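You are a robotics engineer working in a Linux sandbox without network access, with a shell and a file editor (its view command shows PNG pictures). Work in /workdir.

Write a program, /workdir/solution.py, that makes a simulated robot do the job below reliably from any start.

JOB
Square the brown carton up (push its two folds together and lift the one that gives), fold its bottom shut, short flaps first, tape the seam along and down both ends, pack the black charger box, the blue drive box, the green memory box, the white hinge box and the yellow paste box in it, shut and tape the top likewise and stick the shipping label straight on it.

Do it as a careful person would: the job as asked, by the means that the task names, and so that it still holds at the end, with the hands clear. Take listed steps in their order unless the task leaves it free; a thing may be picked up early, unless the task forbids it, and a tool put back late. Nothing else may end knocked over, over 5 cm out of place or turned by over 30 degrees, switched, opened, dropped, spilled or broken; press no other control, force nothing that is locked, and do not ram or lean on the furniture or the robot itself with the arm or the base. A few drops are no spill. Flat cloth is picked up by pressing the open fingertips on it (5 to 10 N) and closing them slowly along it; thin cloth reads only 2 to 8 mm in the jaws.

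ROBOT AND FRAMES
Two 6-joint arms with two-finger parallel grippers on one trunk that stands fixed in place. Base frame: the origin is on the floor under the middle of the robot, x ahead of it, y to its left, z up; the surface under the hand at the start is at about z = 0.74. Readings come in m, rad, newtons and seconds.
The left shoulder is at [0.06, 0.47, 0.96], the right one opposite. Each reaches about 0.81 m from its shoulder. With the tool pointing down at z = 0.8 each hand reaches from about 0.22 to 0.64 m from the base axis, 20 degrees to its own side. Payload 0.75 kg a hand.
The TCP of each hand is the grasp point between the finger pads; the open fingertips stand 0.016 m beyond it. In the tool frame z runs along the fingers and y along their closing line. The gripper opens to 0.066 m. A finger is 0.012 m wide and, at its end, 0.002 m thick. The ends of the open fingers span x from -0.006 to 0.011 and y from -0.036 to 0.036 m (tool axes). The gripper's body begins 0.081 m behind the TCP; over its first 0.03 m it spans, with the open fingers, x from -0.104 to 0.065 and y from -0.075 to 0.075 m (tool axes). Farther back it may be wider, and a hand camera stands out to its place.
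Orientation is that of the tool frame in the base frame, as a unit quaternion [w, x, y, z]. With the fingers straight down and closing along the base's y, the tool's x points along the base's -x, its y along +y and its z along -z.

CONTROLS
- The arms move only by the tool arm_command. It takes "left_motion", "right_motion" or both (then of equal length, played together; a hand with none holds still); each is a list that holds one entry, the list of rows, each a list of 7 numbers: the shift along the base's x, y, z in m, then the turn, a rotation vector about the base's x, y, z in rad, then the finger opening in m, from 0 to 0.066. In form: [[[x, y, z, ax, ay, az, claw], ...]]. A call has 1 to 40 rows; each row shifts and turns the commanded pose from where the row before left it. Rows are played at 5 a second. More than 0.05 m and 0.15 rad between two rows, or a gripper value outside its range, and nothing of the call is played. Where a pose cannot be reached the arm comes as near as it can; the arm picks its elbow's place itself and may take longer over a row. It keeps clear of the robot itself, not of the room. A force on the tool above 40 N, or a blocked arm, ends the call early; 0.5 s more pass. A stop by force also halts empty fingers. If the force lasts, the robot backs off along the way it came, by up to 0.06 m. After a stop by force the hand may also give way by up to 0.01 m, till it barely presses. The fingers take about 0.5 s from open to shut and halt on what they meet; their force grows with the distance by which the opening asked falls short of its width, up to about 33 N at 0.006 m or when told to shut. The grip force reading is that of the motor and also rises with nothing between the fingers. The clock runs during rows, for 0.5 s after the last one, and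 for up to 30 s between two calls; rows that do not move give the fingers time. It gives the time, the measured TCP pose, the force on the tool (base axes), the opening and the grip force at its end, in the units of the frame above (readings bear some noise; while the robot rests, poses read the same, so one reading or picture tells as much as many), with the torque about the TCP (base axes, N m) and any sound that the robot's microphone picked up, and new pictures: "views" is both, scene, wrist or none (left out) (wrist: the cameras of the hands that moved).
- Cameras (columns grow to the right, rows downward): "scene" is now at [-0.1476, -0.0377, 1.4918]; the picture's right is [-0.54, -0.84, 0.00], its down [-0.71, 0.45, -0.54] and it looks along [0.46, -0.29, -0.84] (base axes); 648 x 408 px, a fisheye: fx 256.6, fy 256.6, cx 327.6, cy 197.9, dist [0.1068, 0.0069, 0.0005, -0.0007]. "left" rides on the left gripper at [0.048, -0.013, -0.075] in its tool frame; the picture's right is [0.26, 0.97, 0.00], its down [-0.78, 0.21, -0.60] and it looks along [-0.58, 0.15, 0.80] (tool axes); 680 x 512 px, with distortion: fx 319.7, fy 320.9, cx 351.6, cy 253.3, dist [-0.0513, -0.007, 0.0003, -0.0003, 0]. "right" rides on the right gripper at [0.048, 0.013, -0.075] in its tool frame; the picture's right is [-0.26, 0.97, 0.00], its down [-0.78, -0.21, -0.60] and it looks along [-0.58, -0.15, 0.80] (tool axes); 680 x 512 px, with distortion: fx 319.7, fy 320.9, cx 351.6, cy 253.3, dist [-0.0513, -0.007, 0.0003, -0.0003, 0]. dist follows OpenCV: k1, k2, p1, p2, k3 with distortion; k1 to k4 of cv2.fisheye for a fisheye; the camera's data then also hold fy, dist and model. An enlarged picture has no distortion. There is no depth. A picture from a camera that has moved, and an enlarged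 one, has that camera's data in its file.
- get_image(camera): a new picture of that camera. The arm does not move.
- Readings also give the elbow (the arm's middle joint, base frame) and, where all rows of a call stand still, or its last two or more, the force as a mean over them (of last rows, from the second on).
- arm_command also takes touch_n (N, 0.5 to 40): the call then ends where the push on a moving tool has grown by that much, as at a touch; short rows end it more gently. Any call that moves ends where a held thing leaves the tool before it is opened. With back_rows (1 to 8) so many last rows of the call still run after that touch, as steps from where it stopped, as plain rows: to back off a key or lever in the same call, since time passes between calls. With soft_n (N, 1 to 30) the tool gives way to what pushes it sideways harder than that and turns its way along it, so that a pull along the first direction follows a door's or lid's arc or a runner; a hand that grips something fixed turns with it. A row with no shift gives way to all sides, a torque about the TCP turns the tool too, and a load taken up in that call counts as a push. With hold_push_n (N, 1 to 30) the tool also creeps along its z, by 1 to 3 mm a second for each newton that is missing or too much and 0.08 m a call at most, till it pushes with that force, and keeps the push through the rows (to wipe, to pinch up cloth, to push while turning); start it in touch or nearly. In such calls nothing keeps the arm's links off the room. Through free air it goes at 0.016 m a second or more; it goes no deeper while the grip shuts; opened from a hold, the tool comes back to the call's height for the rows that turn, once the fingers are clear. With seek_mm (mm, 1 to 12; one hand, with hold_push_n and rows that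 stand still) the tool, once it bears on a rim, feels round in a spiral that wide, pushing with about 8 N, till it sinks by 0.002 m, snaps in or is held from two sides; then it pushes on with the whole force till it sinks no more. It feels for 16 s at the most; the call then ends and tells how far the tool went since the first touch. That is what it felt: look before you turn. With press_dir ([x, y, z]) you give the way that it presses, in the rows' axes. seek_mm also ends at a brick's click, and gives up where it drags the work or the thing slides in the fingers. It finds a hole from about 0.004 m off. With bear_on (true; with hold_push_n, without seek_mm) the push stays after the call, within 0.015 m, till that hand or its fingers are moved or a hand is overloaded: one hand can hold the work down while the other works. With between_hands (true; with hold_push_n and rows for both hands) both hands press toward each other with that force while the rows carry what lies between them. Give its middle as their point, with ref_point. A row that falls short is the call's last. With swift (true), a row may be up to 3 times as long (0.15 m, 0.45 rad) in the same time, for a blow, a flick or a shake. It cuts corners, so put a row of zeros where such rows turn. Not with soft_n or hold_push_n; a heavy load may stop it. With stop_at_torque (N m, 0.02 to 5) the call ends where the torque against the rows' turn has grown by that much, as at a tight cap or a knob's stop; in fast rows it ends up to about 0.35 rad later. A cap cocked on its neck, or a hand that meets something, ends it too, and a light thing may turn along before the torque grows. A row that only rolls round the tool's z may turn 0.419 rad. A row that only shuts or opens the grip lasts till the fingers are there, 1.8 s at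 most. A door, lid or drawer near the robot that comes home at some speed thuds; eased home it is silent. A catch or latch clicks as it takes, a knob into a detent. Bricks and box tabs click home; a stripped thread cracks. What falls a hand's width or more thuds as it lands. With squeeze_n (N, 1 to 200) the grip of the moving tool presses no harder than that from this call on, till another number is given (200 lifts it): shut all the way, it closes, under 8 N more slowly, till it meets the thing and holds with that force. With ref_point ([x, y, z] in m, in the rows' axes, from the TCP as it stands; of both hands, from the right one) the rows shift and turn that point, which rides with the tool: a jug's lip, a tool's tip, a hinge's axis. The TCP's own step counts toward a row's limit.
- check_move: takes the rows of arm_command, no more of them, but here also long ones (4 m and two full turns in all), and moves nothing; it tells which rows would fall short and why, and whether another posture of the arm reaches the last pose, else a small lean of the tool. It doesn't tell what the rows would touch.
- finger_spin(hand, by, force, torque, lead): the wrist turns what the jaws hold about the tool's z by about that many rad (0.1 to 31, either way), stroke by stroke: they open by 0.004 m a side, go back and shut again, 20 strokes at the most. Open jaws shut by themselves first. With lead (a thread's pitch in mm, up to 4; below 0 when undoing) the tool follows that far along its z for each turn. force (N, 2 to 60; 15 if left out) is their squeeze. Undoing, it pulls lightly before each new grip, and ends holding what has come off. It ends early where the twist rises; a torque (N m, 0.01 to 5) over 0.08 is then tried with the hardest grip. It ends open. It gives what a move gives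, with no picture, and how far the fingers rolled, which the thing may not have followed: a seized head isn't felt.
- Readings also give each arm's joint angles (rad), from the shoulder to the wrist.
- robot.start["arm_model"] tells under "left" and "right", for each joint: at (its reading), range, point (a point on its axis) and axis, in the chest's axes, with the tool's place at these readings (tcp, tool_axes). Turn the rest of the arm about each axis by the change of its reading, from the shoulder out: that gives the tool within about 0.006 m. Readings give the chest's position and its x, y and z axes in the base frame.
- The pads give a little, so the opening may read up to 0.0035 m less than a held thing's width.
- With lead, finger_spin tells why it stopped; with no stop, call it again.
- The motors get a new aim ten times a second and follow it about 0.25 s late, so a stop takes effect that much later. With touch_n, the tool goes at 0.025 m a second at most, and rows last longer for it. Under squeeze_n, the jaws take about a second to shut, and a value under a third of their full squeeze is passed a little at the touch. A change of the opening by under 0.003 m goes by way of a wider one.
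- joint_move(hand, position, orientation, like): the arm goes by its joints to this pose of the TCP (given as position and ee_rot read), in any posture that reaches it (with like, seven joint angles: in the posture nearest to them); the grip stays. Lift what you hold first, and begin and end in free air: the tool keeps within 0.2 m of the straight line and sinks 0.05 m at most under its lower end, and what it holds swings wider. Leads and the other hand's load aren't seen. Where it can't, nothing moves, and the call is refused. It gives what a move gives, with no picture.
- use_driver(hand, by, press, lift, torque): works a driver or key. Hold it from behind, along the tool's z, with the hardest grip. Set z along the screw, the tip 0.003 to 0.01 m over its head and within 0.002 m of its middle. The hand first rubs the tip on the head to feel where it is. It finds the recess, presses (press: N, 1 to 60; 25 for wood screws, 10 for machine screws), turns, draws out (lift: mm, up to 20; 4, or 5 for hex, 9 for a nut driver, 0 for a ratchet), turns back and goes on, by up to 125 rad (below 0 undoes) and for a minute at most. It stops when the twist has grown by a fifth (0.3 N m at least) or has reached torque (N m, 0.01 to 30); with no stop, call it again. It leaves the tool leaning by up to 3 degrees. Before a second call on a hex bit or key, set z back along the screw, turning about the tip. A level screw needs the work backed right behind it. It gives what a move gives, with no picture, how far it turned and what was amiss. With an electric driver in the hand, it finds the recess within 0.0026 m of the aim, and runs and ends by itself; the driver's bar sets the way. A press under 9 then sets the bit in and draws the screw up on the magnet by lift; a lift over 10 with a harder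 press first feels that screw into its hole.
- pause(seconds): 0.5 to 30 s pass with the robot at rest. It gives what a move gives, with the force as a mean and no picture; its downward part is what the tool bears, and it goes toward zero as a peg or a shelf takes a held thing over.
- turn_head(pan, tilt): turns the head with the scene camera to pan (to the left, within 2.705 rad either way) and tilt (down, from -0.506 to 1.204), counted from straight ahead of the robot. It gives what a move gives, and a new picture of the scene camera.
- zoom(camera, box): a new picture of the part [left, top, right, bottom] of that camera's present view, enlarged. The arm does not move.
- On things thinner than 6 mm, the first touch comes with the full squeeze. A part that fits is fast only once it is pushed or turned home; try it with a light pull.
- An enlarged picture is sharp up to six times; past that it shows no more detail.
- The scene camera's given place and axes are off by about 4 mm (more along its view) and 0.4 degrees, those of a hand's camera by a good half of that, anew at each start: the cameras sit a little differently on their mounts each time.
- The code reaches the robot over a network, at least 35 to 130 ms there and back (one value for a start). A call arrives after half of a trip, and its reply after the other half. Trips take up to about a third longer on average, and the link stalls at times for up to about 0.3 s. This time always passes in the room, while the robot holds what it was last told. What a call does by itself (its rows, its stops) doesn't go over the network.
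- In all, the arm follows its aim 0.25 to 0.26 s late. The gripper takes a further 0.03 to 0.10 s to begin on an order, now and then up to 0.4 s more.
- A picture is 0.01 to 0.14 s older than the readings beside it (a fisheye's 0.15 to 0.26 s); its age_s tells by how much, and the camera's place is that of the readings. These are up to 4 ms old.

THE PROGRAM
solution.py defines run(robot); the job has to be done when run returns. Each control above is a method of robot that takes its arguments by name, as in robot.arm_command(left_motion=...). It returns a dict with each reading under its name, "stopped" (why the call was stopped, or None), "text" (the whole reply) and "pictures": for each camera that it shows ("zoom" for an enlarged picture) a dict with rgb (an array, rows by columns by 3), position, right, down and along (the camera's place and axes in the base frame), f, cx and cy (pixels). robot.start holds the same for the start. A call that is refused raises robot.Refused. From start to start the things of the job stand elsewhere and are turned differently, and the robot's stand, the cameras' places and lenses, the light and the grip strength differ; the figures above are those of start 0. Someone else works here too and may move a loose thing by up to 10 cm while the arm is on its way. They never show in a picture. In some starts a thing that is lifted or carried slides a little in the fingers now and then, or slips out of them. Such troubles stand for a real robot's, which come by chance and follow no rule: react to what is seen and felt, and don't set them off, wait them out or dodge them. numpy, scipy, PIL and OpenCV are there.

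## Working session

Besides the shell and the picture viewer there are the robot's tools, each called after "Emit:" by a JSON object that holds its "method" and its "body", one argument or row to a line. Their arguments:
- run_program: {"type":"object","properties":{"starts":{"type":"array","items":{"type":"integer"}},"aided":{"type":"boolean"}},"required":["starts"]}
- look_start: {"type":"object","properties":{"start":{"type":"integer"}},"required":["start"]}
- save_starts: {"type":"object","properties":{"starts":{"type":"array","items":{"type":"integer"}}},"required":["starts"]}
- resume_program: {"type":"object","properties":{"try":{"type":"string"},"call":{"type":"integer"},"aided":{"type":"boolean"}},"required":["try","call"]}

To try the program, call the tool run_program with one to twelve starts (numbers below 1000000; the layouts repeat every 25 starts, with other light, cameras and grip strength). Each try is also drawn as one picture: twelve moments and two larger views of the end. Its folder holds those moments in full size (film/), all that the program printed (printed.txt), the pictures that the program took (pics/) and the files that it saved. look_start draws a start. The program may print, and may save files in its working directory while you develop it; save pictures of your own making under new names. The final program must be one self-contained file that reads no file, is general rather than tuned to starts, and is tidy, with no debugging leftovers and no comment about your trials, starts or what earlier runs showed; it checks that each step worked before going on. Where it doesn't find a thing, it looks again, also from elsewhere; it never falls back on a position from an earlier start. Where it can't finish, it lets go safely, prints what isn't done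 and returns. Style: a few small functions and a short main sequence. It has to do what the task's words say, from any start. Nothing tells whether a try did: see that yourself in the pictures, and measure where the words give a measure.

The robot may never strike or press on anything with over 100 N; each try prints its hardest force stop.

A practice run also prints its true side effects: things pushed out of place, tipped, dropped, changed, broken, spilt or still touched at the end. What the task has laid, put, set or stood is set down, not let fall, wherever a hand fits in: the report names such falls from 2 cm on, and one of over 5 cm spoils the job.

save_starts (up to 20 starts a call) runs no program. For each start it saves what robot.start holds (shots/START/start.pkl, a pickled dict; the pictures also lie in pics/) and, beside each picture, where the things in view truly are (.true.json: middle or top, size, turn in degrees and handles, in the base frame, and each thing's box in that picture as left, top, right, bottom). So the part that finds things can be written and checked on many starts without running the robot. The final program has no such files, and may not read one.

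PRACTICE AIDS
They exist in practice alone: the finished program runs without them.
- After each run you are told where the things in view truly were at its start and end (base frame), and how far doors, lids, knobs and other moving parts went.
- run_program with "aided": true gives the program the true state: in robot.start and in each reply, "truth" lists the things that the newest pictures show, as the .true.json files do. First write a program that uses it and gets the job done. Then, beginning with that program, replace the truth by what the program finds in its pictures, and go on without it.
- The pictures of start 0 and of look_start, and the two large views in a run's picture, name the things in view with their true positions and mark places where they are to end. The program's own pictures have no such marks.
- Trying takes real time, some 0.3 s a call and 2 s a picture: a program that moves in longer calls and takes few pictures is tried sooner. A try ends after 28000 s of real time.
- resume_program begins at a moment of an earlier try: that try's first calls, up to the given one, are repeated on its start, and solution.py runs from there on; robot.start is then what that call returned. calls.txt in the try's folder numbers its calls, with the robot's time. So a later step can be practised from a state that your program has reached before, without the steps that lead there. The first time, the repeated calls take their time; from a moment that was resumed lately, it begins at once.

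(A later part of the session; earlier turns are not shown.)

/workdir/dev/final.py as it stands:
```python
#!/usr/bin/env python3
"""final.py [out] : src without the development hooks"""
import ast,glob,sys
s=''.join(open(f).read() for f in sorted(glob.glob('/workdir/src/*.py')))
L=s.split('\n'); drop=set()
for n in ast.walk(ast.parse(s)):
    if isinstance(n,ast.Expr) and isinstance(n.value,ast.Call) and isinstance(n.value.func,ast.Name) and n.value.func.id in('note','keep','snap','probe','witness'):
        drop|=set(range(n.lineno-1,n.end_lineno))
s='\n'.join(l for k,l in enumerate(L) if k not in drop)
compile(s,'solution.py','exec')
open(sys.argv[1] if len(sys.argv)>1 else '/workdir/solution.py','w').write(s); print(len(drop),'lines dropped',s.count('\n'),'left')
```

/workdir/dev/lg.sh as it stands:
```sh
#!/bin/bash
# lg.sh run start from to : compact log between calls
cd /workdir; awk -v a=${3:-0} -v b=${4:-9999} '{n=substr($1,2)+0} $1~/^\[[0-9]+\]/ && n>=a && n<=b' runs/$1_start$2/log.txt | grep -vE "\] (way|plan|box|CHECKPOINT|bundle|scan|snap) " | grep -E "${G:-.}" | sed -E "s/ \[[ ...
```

View /workdir/tmp/b.png

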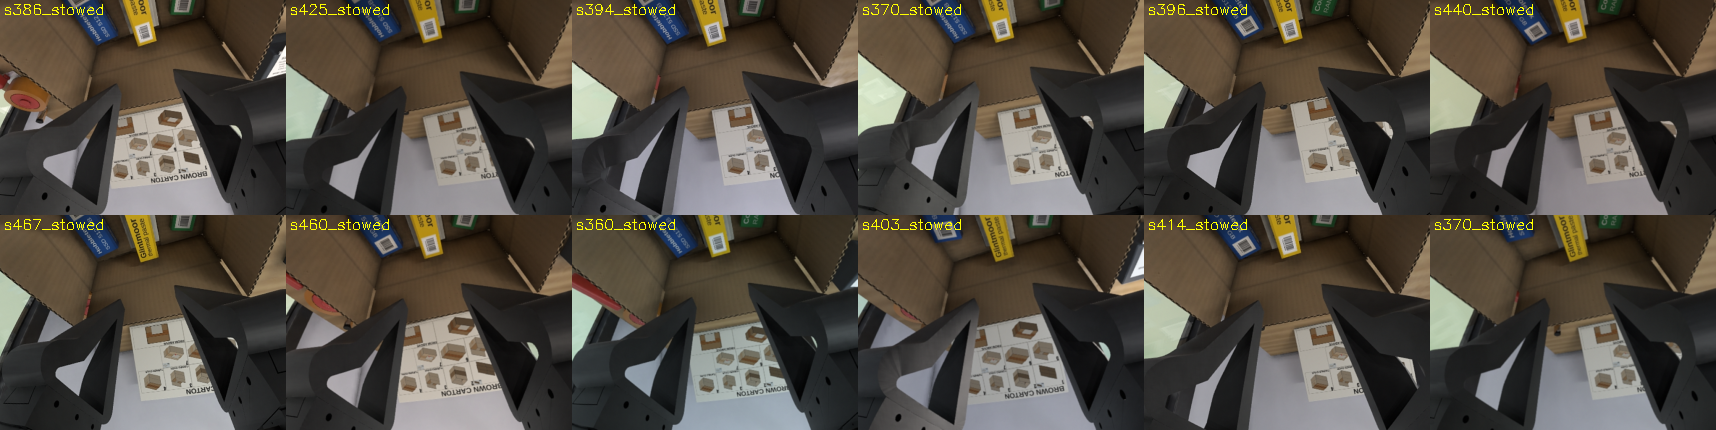

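View /workdir/tmp/c.png

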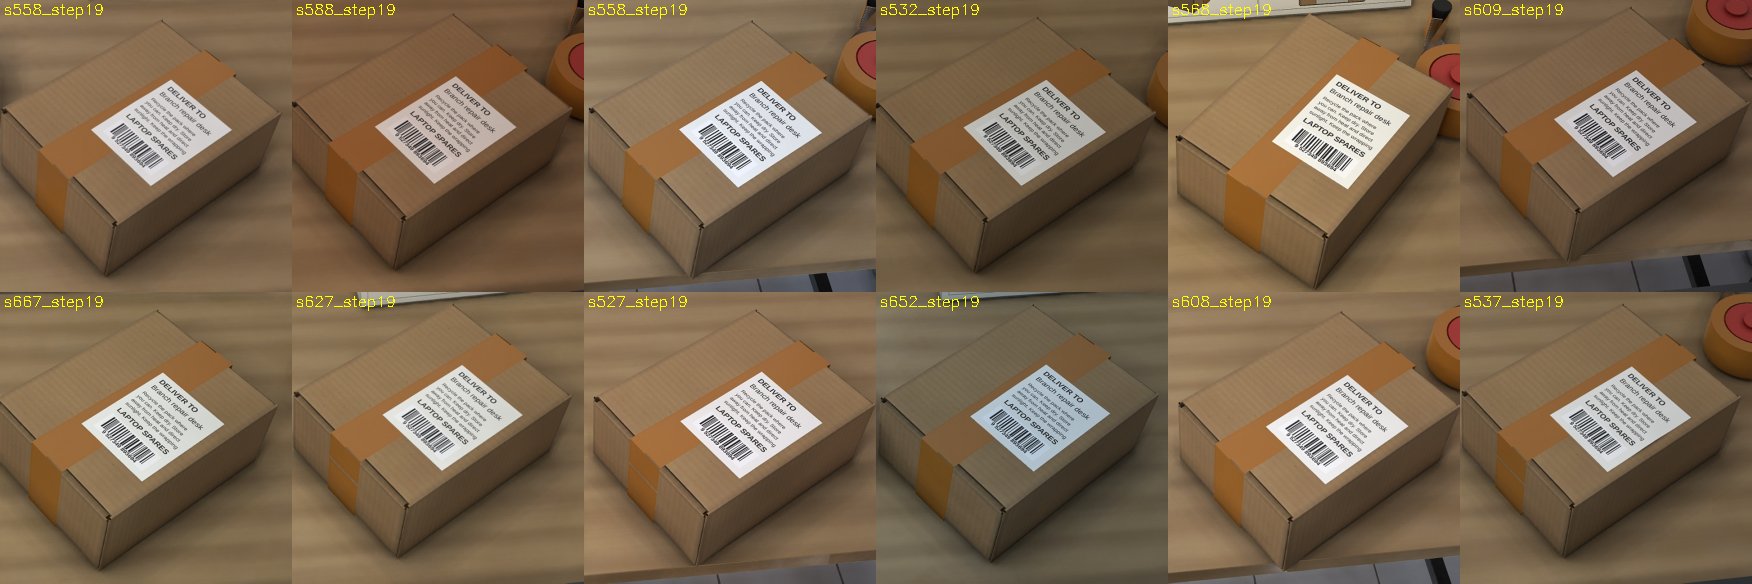

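View /workdir/tmp/a.png

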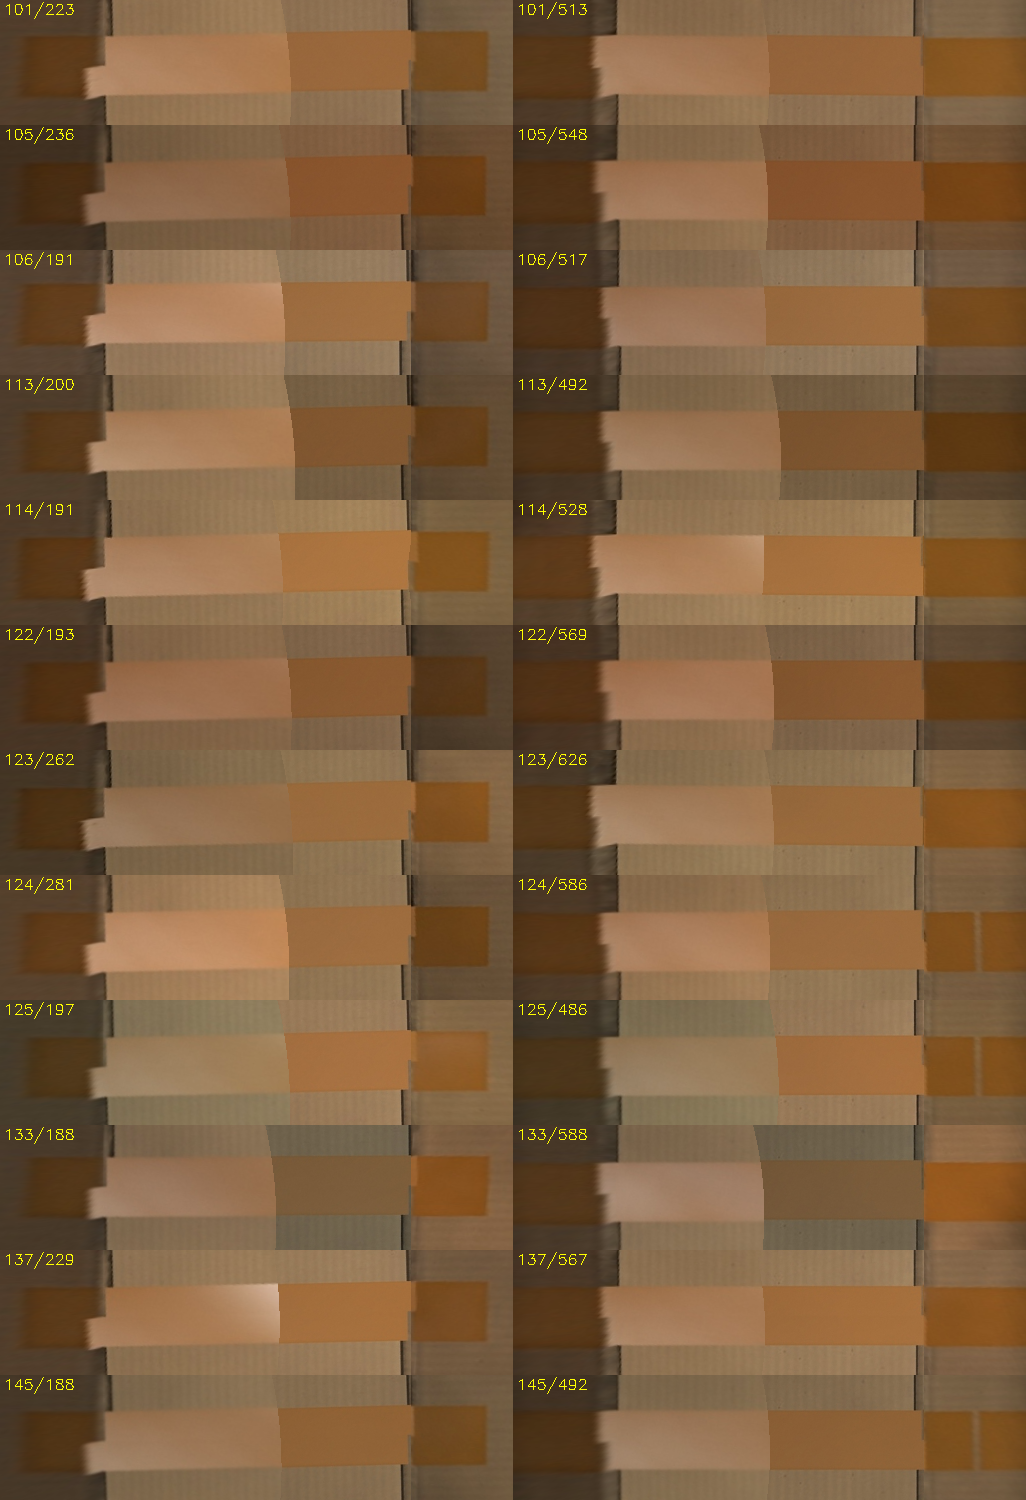

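```bash
cd /workdir; grep -a TROUBLE runs/078_*/log.txt | cut -c1-140; for s in 105 114 133; do n=$(grep -a TROUBLE runs/078_start$s/log.txt | head -1 | cut -c2-4); echo "== $s"; G='.' W=150 dev/lg.sh 078 $s $((n-5)) $((n+16)) | cut -c1-125; done; grep -a "label on feeder" runs/078_*/log.txt | sed 's/np.float[0-9]*//g' | cut -c10-90
```

```text
runs/078_start101/log.txt:[65] TROUBLE the blue drive box is no longer where it was
runs/078_start105/log.txt:[73] TROUBLE the yellow paste box is not between the fingers
runs/078_start114/log.txt:[377] TROUBLE the yellow paste box is not between the fingers
runs/078_start122/log.txt:[245] TROUBLE the blue drive box is no longer where it was
runs/078_start123/log.txt:[101] TROUBLE a short flap still stands
runs/078_start123/log.txt:[431] TROUBLE a move was cut short (stopped in row 5 (right hand): the held thing left the tool; the commanded pos
runs/078_start124/log.txt:[65] TROUBLE the yellow paste box is no longer where it was
runs/078_start124/log.txt:[100] TROUBLE the arms have no room to work
runs/078_start133/log.txt:[518] TROUBLE a move was cut short (out of reach)
== 105
== 114
[372] SEE carton h .10 .46 moved -1 -0 0 .2 err -3 0 0 1.2 lean .0 {rtf: -.0, ftf: .8, btf: .3, rw: 87.9}
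[373] SEE yellow h .49 .73 moved -1 0 0 .5 err -1 1 0 .0
[374] t777 R p[.582 -.236 .836] e[0 0 1] F[-5 -1 0] w51.7 
[375] SEE yellow r .32 .66 moved -0 -1 0 .1 err -1 -0 0 .1
[376] t780 R p[.578 -.236 .759] e[-4 1 -1] F[-6 -2 3] w52.0 
[377] t782 R p[.58 -.236 .759] e[-2 1 -1] F[4 2 6] w23.4 {squeeze_n: 200}
[377] TROUBLE the yellow paste box is not between the fingers
[378] t782 L p[.345 .497 1.116] e[-1 1 1] F[0 -1 0] w66.1 R p[.579 -.236 .759] e[0 0 0] F[-2 -1 0] w23.6 
[379] t784 R p[.58 -.236 .759] e[0 0 0] F[0 0 0] w35.9 {squeeze_n: 200}
[380] t786 R p[.583 -.246 .819] e[0 0 2] F[2 1 -2] w35.9 
[381] t791 R p[.345 -.502 1.115] e[0 1 -1] F[4 -1 2] w65.8 
[382] SEE carton h .10 .46 moved 0 -0 0 .1 err -3 -0 0 1.3 lean .0 {rtf: -.0, ftf: .8, btf: .3, rw: 87.9}
[383] SEE yellow h .52 .74 moved -33 89 0 .1 err -1 -0 0 .2
[384] t796 R p[.546 -.145 .837] e[-3 2 2] F[-7 -3 1] w52.0 
[385] SEE yellow r .31 .66 moved -1 0 0 .0 err -2 0 0 .1
[386] t798 R p[.545 -.144 .76 ] e[-2 3 0] F[0 -1 1] w52.0 
[387] t800 R p[.546 -.144 .759] e[-2 3 -1] F[0 0 4] w30.1 {squeeze_n: 200}
[388] t802 R p[.546 -.144 .838] e[-1 3 3] F[-1 0 -4] w30.1 
[389] t806 R p[.316 -.315 .985] e[3 -3 0] F[-2 -2 -1] w30.1 
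[391] SEE carton rh .11 .46 moved 4 1 0 1.3 err 1 1 0 2.5 lean .0 {ftf: .8, btf: .3, rtf: -.0, ltf: -.0, bw: 92.1, rw: 87.9, 
[392] t808 R p[.313 -.313 .852] e[-2 -2 1] F[1 1 2] w30.1 
[393] t810 R p[.315 -.313 .832] e[1 -2 1] F[0 0 4] w30.1 
== 133
[513] t1097 R p[.415 -.624 .947] e[-1 0 -1] F[5 -2 -3] w19.0 
[514] t1101 R p[.359 -.625 .761] e[2 -1 1] F[0 -1 2] w18.9 
[515] t1103 R p[.356 -.624 .759] e[-2 0 -1] F[-2 0 2] w45.2 {squeeze_n: 200}
[516] t1104 R p[.356 -.625 .88 ] e[-1 -1 0] F[0 0 -2] w45.2 
[517] t1112 R p[.344 -.501 1.116] e[0 0 -1] F[0 -1 -2] w66.1 
[518] SEE tape h .34 .65 moved 5 -2 0 .5 err -0 -1 0 .3
[518] TROUBLE a move was cut short (out of reach)
[519] SEE carton h .08 .48 moved 1 -0 0 .0 err -3 2 0 .1 lean .0 {rtf: 90.0, rw: 89.3, btf: 90.1, ftf: 90.2, bw: 90.7}
[520] SEE tape h .34 .66 moved -0 -0 0 .0 err -0 -1 0 .3
[521] t1122 R p[.365 -.627 .858] e[0 0 0] F[0 0 2] w45.1 
[522] SEE tape h .33 .65 moved -0 0 0 .0 err -0 -1 0 .3
[523] t1125 R p[.364 -.627 .758] e[-1 0 0] F[0 -1 1] w45.1 
[524] t1128 R p[.363 -.628 .757] e[-1 0 -1] F[0 0 2] w19.7 {squeeze_n: 22}
[525] t1132 R p[.363 -.629 .977] e[-2 -1 -1] F[0 0 -8] w19.6 
[526] t1133 R p[.363 -.629 .978] e[-2 -1 0] F[0 0 -6] w19.3 {squeeze_n: 200}
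[527] SEE carton h .08 .47 moved -0 0 0 .0 err -3 2 0 .1 lean .0 {rw: 89.3, rtf: 90.0, btf: 90.1, bw: 90.7, ftf: 90.2}
[528] t1141 R p[.499 -.537 .981] e[-1 2 -2] F[0 0 -2] w19.3 
[529] t1146 L p[.337 -.18 .942] e[-3 -3 1] F[-3 8 0] w65.7 
[531] SEE carton lh .06 .39 moved 1 0 0 .1 err -2 2 0 .2 lean .0 {ltf: 90.0, btf: 90.1, ftf: 90.2, lw: 89.3, rtf: 90.0, bw: 9
[532] SEE held h .18 .43 moved -0 -0 -1 .1 err ?
[533] t1151 L p[.337 -.177 .861] e[-5 0 1] F[-3 7 24] w65.7 
[534] t1153 L p[.337 -.177 .861] e[-5 0 1] F[-3 7 24] w65.7 R p[.498 -.527 .946] e[-1 2 -2] F[0 0 -2] w19.3 
[534] ROLL want [4. -158. -34.] got [3. -156. -36.] w19.3 T-.20 
start101/log.txt:[531] label on feeder ((0.028892381), (0.327088384067311))
start105/log.txt:[563] label on feeder ((0.07423998), (0.3034590312412807))
start106/log.txt:[533] label on feeder ((0.07283881), (0.3369159698486328))
start113/log.txt:[507] label on feeder ((0.043563228), (0.3294880028926965))
start114/log.txt:[543] label on feeder ((0.05711289), (0.3131683002818714))
start122/log.txt:[584] label on feeder ((0.09165497), (0.3454326778263241))
start123/log.txt:[642] label on feeder ((0.0), (0.0))
start124/log.txt:[602] label on feeder ((0.0), (0.0))
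start125/log.txt:[502] label on feeder ((0.05136592), (0.29636948449271067))
start133/log.txt:[627] label on feeder ((0.0), (0.0))
start137/log.txt:[583] label on feeder ((0.10769081), (0.36274071199348173))
start145/log.txt:[512] label on feeder ((0.036117025), (0.2711300320095486))bash: 73]: arithmetic syntax error: invalid arithmetic operator (error token is "]")
```

```bash
cd /workdir; grep -a "^\[50[2-9]\]\|^\[51[01]\]" runs/078_start133/log.txt | grep -v snap | cut -c1-210; grep -a -i "reach" runs/078_start133/calls.txt | cut -c1-400; echo; G='TROUBLE|STEP|aside|room|SEE carton' W=80 dev/lg.sh 078 124 40 150; echo; G='STEP|SEE carton|hold_down|no rip' W=80 dev/lg.sh 078 114 440 530; grep -a hold_down runs/078_start114/log.txt | tail -1
```

```text
[502] t1070  L p[ 0.405 -0.13   0.854] e[ 0  2 -5] r0.6 F[-2  3 21] w0.0  R p[ 0.334 -0.085  1.061] e[ 3 -2  0] r0.6 F[-1 -4  2] w19.2   heard: rip
[502] ROLL want [  4. 119.  14.] got [  6. 114.  15.] w19.2 T-0.22  rip
[502] plan plan_roller.<locals>.<lambda> right -1.0292 {}
[502] plan plan_roller.<locals>.<lambda> right -0.1406 {}
[502] plan plan_roller.<locals>.<lambda> right 0.4524 {}
[502] plan plan_roller.<locals>.<lambda> right 0.5106 {}
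[503] t1074  L p[ 0.405 -0.13   0.854] e[ 0  2 -5] r0.6 F[-2  2 21] w0.0 [0.9 1.1 0.8 1.  0.8 0.2] R p[0.282 0.052 0.976] e[ 4 -8  9] r3.5 F[  0 -10  -4] w19.2 [ 1.5  1.   0.7 -1.2  1.8  0.6]  right hand out of
[504] t1075  L p[ 0.405 -0.13   0.854] e[ 0  2 -5] r0.6 F[-2  3 20] w0.0 [0.9 1.1 0.8 1.  0.8 0.2] R p[0.281 0.052 0.976] e[0 0 0] r0.2 F[ 1  4 -5] w19.2 [ 1.5  1.   0.7 -1.2  1.8  0.6] 
[505] t1076  L p[ 0.405 -0.13   0.854] e[0 0 0] r0.3 F[-2  2  1] w0.0 [0.9 1.1 0.8 1.  0.9 0.2] R p[0.281 0.052 0.976] e[0 0 0] r0.2 F[ 0  5 -4] w19.2 [ 1.5  1.   0.7 -1.2  1.8  0.6] 
[506] t1077  L p[ 0.405 -0.13   0.854] e[0 0 0] r0.1 F[-1  2  1] w0.0 [0.9 1.1 0.8 1.  0.9 0.2] R p[0.281 0.052 0.976] e[0 0 0] r0.2 F[ 0  4 -5] w19.2 [ 1.5  1.   0.7 -1.2  1.8  0.6] 
[507] t1078  L p[ 0.405 -0.13   0.854] e[0 0 0] r0.2 F[-1  1  0] w0.0 [0.9 1.1 0.8 1.  0.9 0.2] R p[0.281 0.052 0.976] e[0 0 0] r0.2 F[ 1  6 -5] w19.2 [ 1.5  1.   0.7 -1.2  1.8  0.6] 
[508] t1079  L p[ 0.404 -0.132  0.861] e[ 0 -2  7] r0.7 F[ 1  0 -1] w12.1  {'squeeze_n': 200}
[509] t1081  L p[ 0.408 -0.107  0.902] e[-1 -1  0] r0.3 F[ 6 -7 -1] w12.1  
[510] way left 0 0.0366 -0.0041
[511] t1087  L p[0.344 0.498 1.116] e[-1  0  0] r0.2 F[3 0 1] w65.7 [-0.1 -0.4  1.8 -0.   1.6 -0.1] 
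[511] plan plan_gun_return.<locals>.run right 0.869 {'twist': 5, 'aside': 0}
[511] way right 30 0.0254 0.025

[42] STEP 0 square the carton up
[43] SEE carton h .10 .48 moved -1 0 0 .1 err 1 -2 0 .3 lean 88 {rtf: -.0, btf: 
[45] aside black charger box [.261 .078 .758]
[53] aside white hinge box
[62] aside yellow paste box
[65] TROUBLE the yellow paste box is no longer where it was
[70] aside yellow paste box
[79] aside black charger box
[90] room .169
[94] SEE carton lh .12 .47 moved -0 1 0 .5 err 1 -1 0 .2 lean 88 {rw: 2.0, lw: 2
[100] SEE carton lh .11 .49 moved -15 -3 0 3.0 err -2 -1 0 .4 lean 88 {rw: 2.0, 
[100] room 0
[100] TROUBLE the arms have no room to work
[109] SEE carton h .11 .48 moved 3 0 0 .6 err 1 -1 0 .1 lean 88 {bbf: .0, rw: 2.
[111] aside white hinge box
[119] aside yellow paste box
[127] room .3587
[131] SEE carton lh .08 .41 moved 1 -1 0 .6 err 2 -3 0 .7 lean 88 {lw: 2.0, bw: 
[136] SEE carton lh .14 .49 moved -1 1 0 .2 err 2 -1 0 .2 lean 88 {lw: 2.0, bw: 
[136] room .384
[140] SEE carton lh .15 .47 moved -3 -1 0 .1 err -1 -2 0 .2 lean 88 {lw: 2.0, bw

[450] SEE carton h .07 .48 moved 5 3 0 1.7 err ? lean .0 {btf: 53.0}
[452] STEP 17 tape the top
[453] SEE carton h .07 .49 moved -1 1 0 .1 err ? lean .0 {btf: 53.0}
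[461] SEE carton h .07 .48 moved -0 -0 0 .1 err -3 2 0 .2 lean .0 {btf: 53.0, rt
[466] SEE carton lh .06 .43 moved 1 -1 0 .0 err -3 1 0 .2 lean .0 {ltf: 88.1, bt
[472] SEE carton lh .07 .50 moved -2 -3 0 .1 err -4 -1 0 .1 lean .0 {ltf: 90.0, 
[479] SEE carton lh .08 .49 moved 1 -0 0 .0 err -4 -1 0 .2 lean .0 {ltf: 90.0, l
[492] SEE carton lh .15 .53 moved 2 1 0 .8 err -3 -0 0 1.0 lean .0 {ltf: 90.0, f
[504] SEE carton lh .09 .43 moved 0 2 0 .8 err -3 1 0 .2 lean .0 {ltf: 90.0, ftf
[521] SEE carton h .08 .43 moved -3 -2 0 .3 err ? lean .0 {}
[529] STEP 18 stick the label on
[530] SEE carton h .08 .43 moved -0 -0 0 .0 err ? lean .0 {}
[485] plan plan_hold_down.<locals>.run left 0.5765 {'tilt': 55, 'swing': -60, 'roll': 0, 'across': 0.06, 'along': 0.06}
```

```bash
cd /workdir && python3 dev/final.py && wc -l solution.py && python3 dev/lint.py solution.py | grep -v "unused local"; grep -n "note(\|snap(\|truth\|open(" solution.py | head
```

```text
24 lines dropped 2556 left
2556 solution.py
unused ['run']
```

Emit:
{"method": "run_program", "body": {
  "starts": [127,128,129,132,134,135,136,140,141,142,143,144]
}}

```text
start 127: the program ran to its end; ended at 1109 s after 528 calls; force stops 0; side effects: none; picture: runs/079_start127/film.png
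truly, at the start (base frame, m): brown carton middle [0.41, -0.075, 0.742], turned -90.0 degrees; black charger box middle [0.281, 0.257, 0.758], turned 86.0 degrees; brown carton inside top [0.365, -0.075, 0.833], turned -90.0 degrees; blue drive box middle [0.385, 0.147, 0.751], turned -76.0 degrees; green memory box middle [0.487, 0.086, 0.749], turned -163.0 degrees; white hinge box middle [0.608, -0.11, 0.754], turned -93.0 degrees; yellow paste box middle [0.618, -0.277, 0.751], turned -74.0 degrees; shipping label middle [0.508, 0.2, 0.815], turned -90.0 degrees; brown carton front bottom flap middle [0.314, -0.075, 0.742], turned to 0.0 degrees (shut 90.0, open 0.0); brown carton left bottom flap middle [0.318, -0.045, 0.749], turned to 0.0 degrees (shut 90.0, open 0.0); brown carton back bottom flap middle [0.314, -0.255, 0.752], turned to 0.0 degrees (shut 90.0, open 0.0); brown carton left wall middle [0.41, -0.045, 0.749], turned to 2.0 degrees (shut 90.0, open 0.0); brown carton back wall middle [0.41, -0.255, 0.752], turned to 178.0 degrees (shut 90.0, open 0.0); label feeder middle [0.531, 0.2, 0.777], turned -90.0 degrees; brown carton left top flap middle [0.502, -0.045, 0.749], turned to 0.0 degrees (shut 90.0, open 0.0); brown carton front top flap middle [0.506, -0.075, 0.742], turned to 0.0 degrees (shut 90.0, open 0.0)
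truly, at the end (base frame, m): brown carton middle [0.492, -0.166, 0.792], turned -58.0 degrees; shipping label middle [0.383, -0.228, 0.845], turned -148.0 degrees; red tape gun middle [0.41, -0.519, 0.769], turned 10.0 degrees; brown carton right top flap middle [0.454, -0.28, 0.839], turned to 90.0 degrees (shut 90.0, open 0.0); lithium cell middle [0.345, 0.427, 0.755], turned -90.0 degrees; lithium cell middle [0.383, 0.427, 0.755], turned -90.0 degrees; brown carton back top flap middle [0.376, -0.24, 0.843], turned to 90.1 degrees (shut 90.0, open 0.0); lithium cell middle [0.421, 0.427, 0.755], turned 90.0 degrees; lithium cell middle [0.459, 0.427, 0.755], turned 90.0 degrees; brown carton right wall middle [0.478, -0.319, 0.792], turned to 89.3 degrees (shut 90.0, open 0.0); lithium cell middle [0.345, 0.343, 0.755], turned 90.0 degrees; lithium cell middle [0.383, 0.343, 0.755], turned -90.0 degrees; grey pack shell middle [0.318, 0.64, 0.746], turned -90.0 degrees; brown carton back wall middle [0.337, -0.263, 0.792], turned to 90.7 degrees (shut 90.0, open 0.0); cell cradle middle [0.42, 0.385, 0.744], turned -90.0 degrees; lithium cell middle [0.497, 0.427, 0.755], turned -90.0 degrees
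truly, parts that move: brown carton front bottom flap turns from 90 (shut) to 0 (open) degrees: 0 at the start, 0 to 90.3 on the way, 90 at the end; brown carton left bottom flap turns from 90 (shut) to 0 (open) degrees: 0 at the start, 0 to 148.3 on the way, 89.7 at the end; brown carton back bottom flap turns from 90 (shut) to 0 (open) degrees: 0 at the start, 0 to 90.3 on the way, 90 at the end; brown carton left wall turns from 90 (shut) to 0 (open) degrees: 2 at the start, 2 to 91 on the way, 89.3 at the end; brown carton back wall turns from 90 (shut) to 0 (open) degrees: 178 at the start, 45 to 178 on the way, 90.7 at the end; brown carton left top flap turns from 90 (shut) to 0 (open) degrees: 0 at the start, 0 to 142.5 on the way, 90 at the end; brown carton front top flap turns from 90 (shut) to 0 (open) degrees: 0 at the start, -0.5 to 90.3 on the way, 90.2 at the end; brown carton back top flap turns from 90 (shut) to 0 (open) degrees: 0 at the start, 0 to 90.3 on the way, 90.1 at the end
The carton is packed, taped and labelled.

start 128: the program ran to its end; ended at 1090 s after 511 calls; force stops 0; side effects: none; picture: runs/079_start128/film.png
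truly, at the start (base frame, m): brown carton middle [0.41, -0.175, 0.742], turned -90.0 degrees; black charger box middle [0.295, 0.09, 0.758], turned -87.0 degrees; brown carton inside top [0.365, -0.175, 0.833], turned -90.0 degrees; blue drive box middle [0.393, 0.057, 0.751], turned -57.0 degrees; green memory box middle [0.622, -0.089, 0.749], turned 118.0 degrees; white hinge box middle [0.608, -0.21, 0.754], turned -93.0 degrees; yellow paste box middle [0.625, -0.383, 0.751], turned 74.0 degrees; shipping label middle [0.508, 0.1, 0.815], turned -90.0 degrees; brown carton back top flap middle [0.506, -0.355, 0.752], turned to 0.0 degrees (shut 90.0, open 0.0); brown carton back wall middle [0.41, -0.355, 0.752], turned to 178.0 degrees (shut 90.0, open 0.0); brown carton back bottom flap middle [0.314, -0.355, 0.752], turned to 0.0 degrees (shut 90.0, open 0.0); brown carton front top flap middle [0.506, -0.175, 0.742], turned to 0.0 degrees (shut 90.0, open 0.0); brown carton left top flap middle [0.502, -0.145, 0.749], turned to 0.0 degrees (shut 90.0, open 0.0); label feeder middle [0.531, 0.1, 0.777], turned -90.0 degrees; brown carton left wall middle [0.41, -0.145, 0.749], turned to 2.0 degrees (shut 90.0, open 0.0); lithium cell middle [0.346, 0.243, 0.755], turned 90.0 degrees
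truly, at the end (base frame, m): brown carton middle [0.484, -0.165, 0.792], turned -58.0 degrees; green memory box middle [0.347, -0.145, 0.757], turned -141.0 degrees; shipping label middle [0.376, -0.229, 0.845], turned -147.0 degrees; brown carton right top flap middle [0.446, -0.28, 0.839], turned to 90.0 degrees (shut 90.0, open 0.0); grey pack shell middle [0.318, 0.54, 0.746], turned -90.0 degrees; brown carton back top flap middle [0.367, -0.239, 0.843], turned to 90.0 degrees (shut 90.0, open 0.0); red tape gun middle [0.409, -0.626, 0.769], turned 1.0 degrees; brown carton right wall middle [0.47, -0.318, 0.792], turned to 89.3 degrees (shut 90.0, open 0.0); lithium cell middle [0.346, 0.327, 0.755], turned -90.0 degrees; lithium cell middle [0.384, 0.327, 0.755], turned -90.0 degrees; brown carton back wall middle [0.329, -0.263, 0.792], turned to 90.7 degrees (shut 90.0, open 0.0); lithium cell middle [0.422, 0.327, 0.755], turned 90.0 degrees; lithium cell middle [0.46, 0.327, 0.755], turned 90.0 degrees; brown carton front top flap middle [0.445, -0.189, 0.843], turned to 90.2 degrees (shut 90.0, open 0.0); lithium cell middle [0.498, 0.327, 0.755], turned -90.0 degrees; cell cradle middle [0.42, 0.285, 0.744], turned -90.0 degrees
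truly, parts that move: brown carton back top flap turns from 90 (shut) to 0 (open) degrees: 0 at the start, -0.1 to 90.3 on the way, 90 at the end; brown carton back wall turns from 90 (shut) to 0 (open) degrees: 178 at the start, 45 to 178 on the way, 90.7 at the end; brown carton back bottom flap turns from 90 (shut) to 0 (open) degrees: 0 at the start, 0 to 90.3 on the way, 90 at the end; brown carton front top flap turns from 90 (shut) to 0 (open) degrees: 0 at the start, -0.9 to 90.3 on the way, 90.2 at the end; brown carton left top flap turns from 90 (shut) to 0 (open) degrees: 0 at the start, 0 to 142.4 on the way, 90 at the end; brown carton left wall turns from 90 (shut) to 0 (open) degrees: 2 at the start, 2 to 135 on the way, 89.3 at the end; brown carton left bottom flap turns from 90 (shut) to 0 (open) degrees: 0 at the start, 0 to 148.4 on the way, 89.7 at the end; brown carton front bottom flap turns from 90 (shut) to 0 (open) degrees: 0 at the start, 0 to 90.3 on the way, 90 at the end
Trying again, as a move was cut short (stopped in row 1 (right hand): the held thing left the tool; the commanded pose is now the measured one).
The carton is packed, taped and labelled.

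start 129: the program ran to its end; ended at 1052 s after 495 calls; force stops 0; side effects: none; picture: runs/079_start129/film.png
truly, at the start (base frame, m): black charger box middle [0.329, 0.086, 0.758], turned -89.0 degrees; brown carton inside top [0.39, -0.251, 0.833], turned -94.0 degrees; blue drive box middle [0.348, -0.047, 0.751], turned 125.0 degrees; green memory box middle [0.568, -0.056, 0.749], turned -172.0 degrees; white hinge box middle [0.694, -0.166, 0.754], turned 72.0 degrees; yellow paste box middle [0.707, -0.369, 0.751], turned 107.0 degrees; shipping label middle [0.582, 0.07, 0.815], turned -98.0 degrees; grey pack shell middle [0.368, 0.49, 0.746], turned -90.0 degrees; brown carton back wall middle [0.423, -0.433, 0.752], turned to 178.0 degrees (shut 90.0, open 0.0); brown carton back bottom flap middle [0.327, -0.427, 0.752], turned to 0.0 degrees (shut 90.0, open 0.0); brown carton front bottom flap middle [0.338, -0.248, 0.742], turned to 0.0 degrees (shut 90.0, open 0.0); brown carton left wall middle [0.436, -0.224, 0.749], turned to 2.0 degrees (shut 90.0, open 0.0); brown carton left bottom flap middle [0.344, -0.218, 0.749], turned to 0.0 degrees (shut 90.0, open 0.0); brown carton back top flap middle [0.519, -0.439, 0.752], turned to 0.0 degrees (shut 90.0, open 0.0); brown carton front top flap middle [0.531, -0.26, 0.742], turned to 0.0 degrees (shut 90.0, open 0.0); brown carton left top flap middle [0.528, -0.229, 0.749], turned to 0.0 degrees (shut 90.0, open 0.0)
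truly, at the end (base frame, m): brown carton middle [0.487, -0.169, 0.792], turned -60.0 degrees; shipping label middle [0.376, -0.23, 0.845], turned -149.0 degrees; brown carton right top flap middle [0.446, -0.283, 0.839], turned to 90.0 degrees (shut 90.0, open 0.0); grey pack shell middle [0.368, 0.49, 0.746], turned -90.0 degrees; brown carton back top flap middle [0.369, -0.241, 0.843], turned to 90.0 degrees (shut 90.0, open 0.0); brown carton right wall middle [0.47, -0.322, 0.792], turned to 89.3 degrees (shut 90.0, open 0.0); brown carton back wall middle [0.329, -0.264, 0.792], turned to 90.7 degrees (shut 90.0, open 0.0); brown carton front top flap middle [0.447, -0.193, 0.843], turned to 90.2 degrees (shut 90.0, open 0.0); lithium cell middle [0.396, 0.277, 0.755], turned -90.0 degrees; lithium cell middle [0.434, 0.277, 0.755], turned -90.0 degrees; red tape gun middle [0.546, -0.647, 0.769], turned 8.0 degrees; lithium cell middle [0.472, 0.277, 0.755], turned 90.0 degrees; brown carton left top flap middle [0.37, -0.151, 0.839], turned to 90.0 degrees (shut 90.0, open 0.0)
truly, parts that move: brown carton back wall turns from 90 (shut) to 0 (open) degrees: 178 at the start, 45 to 178 on the way, 90.7 at the end; brown carton back bottom flap turns from 90 (shut) to 0 (open) degrees: 0 at the start, 0 to 90.3 on the way, 90 at the end; brown carton front bottom flap turns from 90 (shut) to 0 (open) degrees: 0 at the start, 0 to 90.3 on the way, 90 at the end; brown carton left wall turns from 90 (shut) to 0 (open) degrees: 2 at the start, 2 to 135 on the way, 89.3 at the end; brown carton left bottom flap turns from 90 (shut) to 0 (open) degrees: 0 at the start, 0 to 148 on the way, 89.7 at the end; brown carton back top flap turns from 90 (shut) to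 0 (open) degrees: 0 at the start, -0.1 to 90.3 on the way, 90 at the end; brown carton front top flap turns from 90 (shut) to 0 (open) degrees: 0 at the start, -0.8 to 90.3 on the way, 90.2 at the end; brown carton left top flap turns from 90 (shut) to 0 (open) degrees: 0 at the start, 0 to 142.4 on the way, 90 at the end
The carton is packed, taped and labelled.

start 132: the program ran to its end; ended at 1166 s after 531 calls; force stops 0; side effects: none; picture: runs/079_start132/film.png
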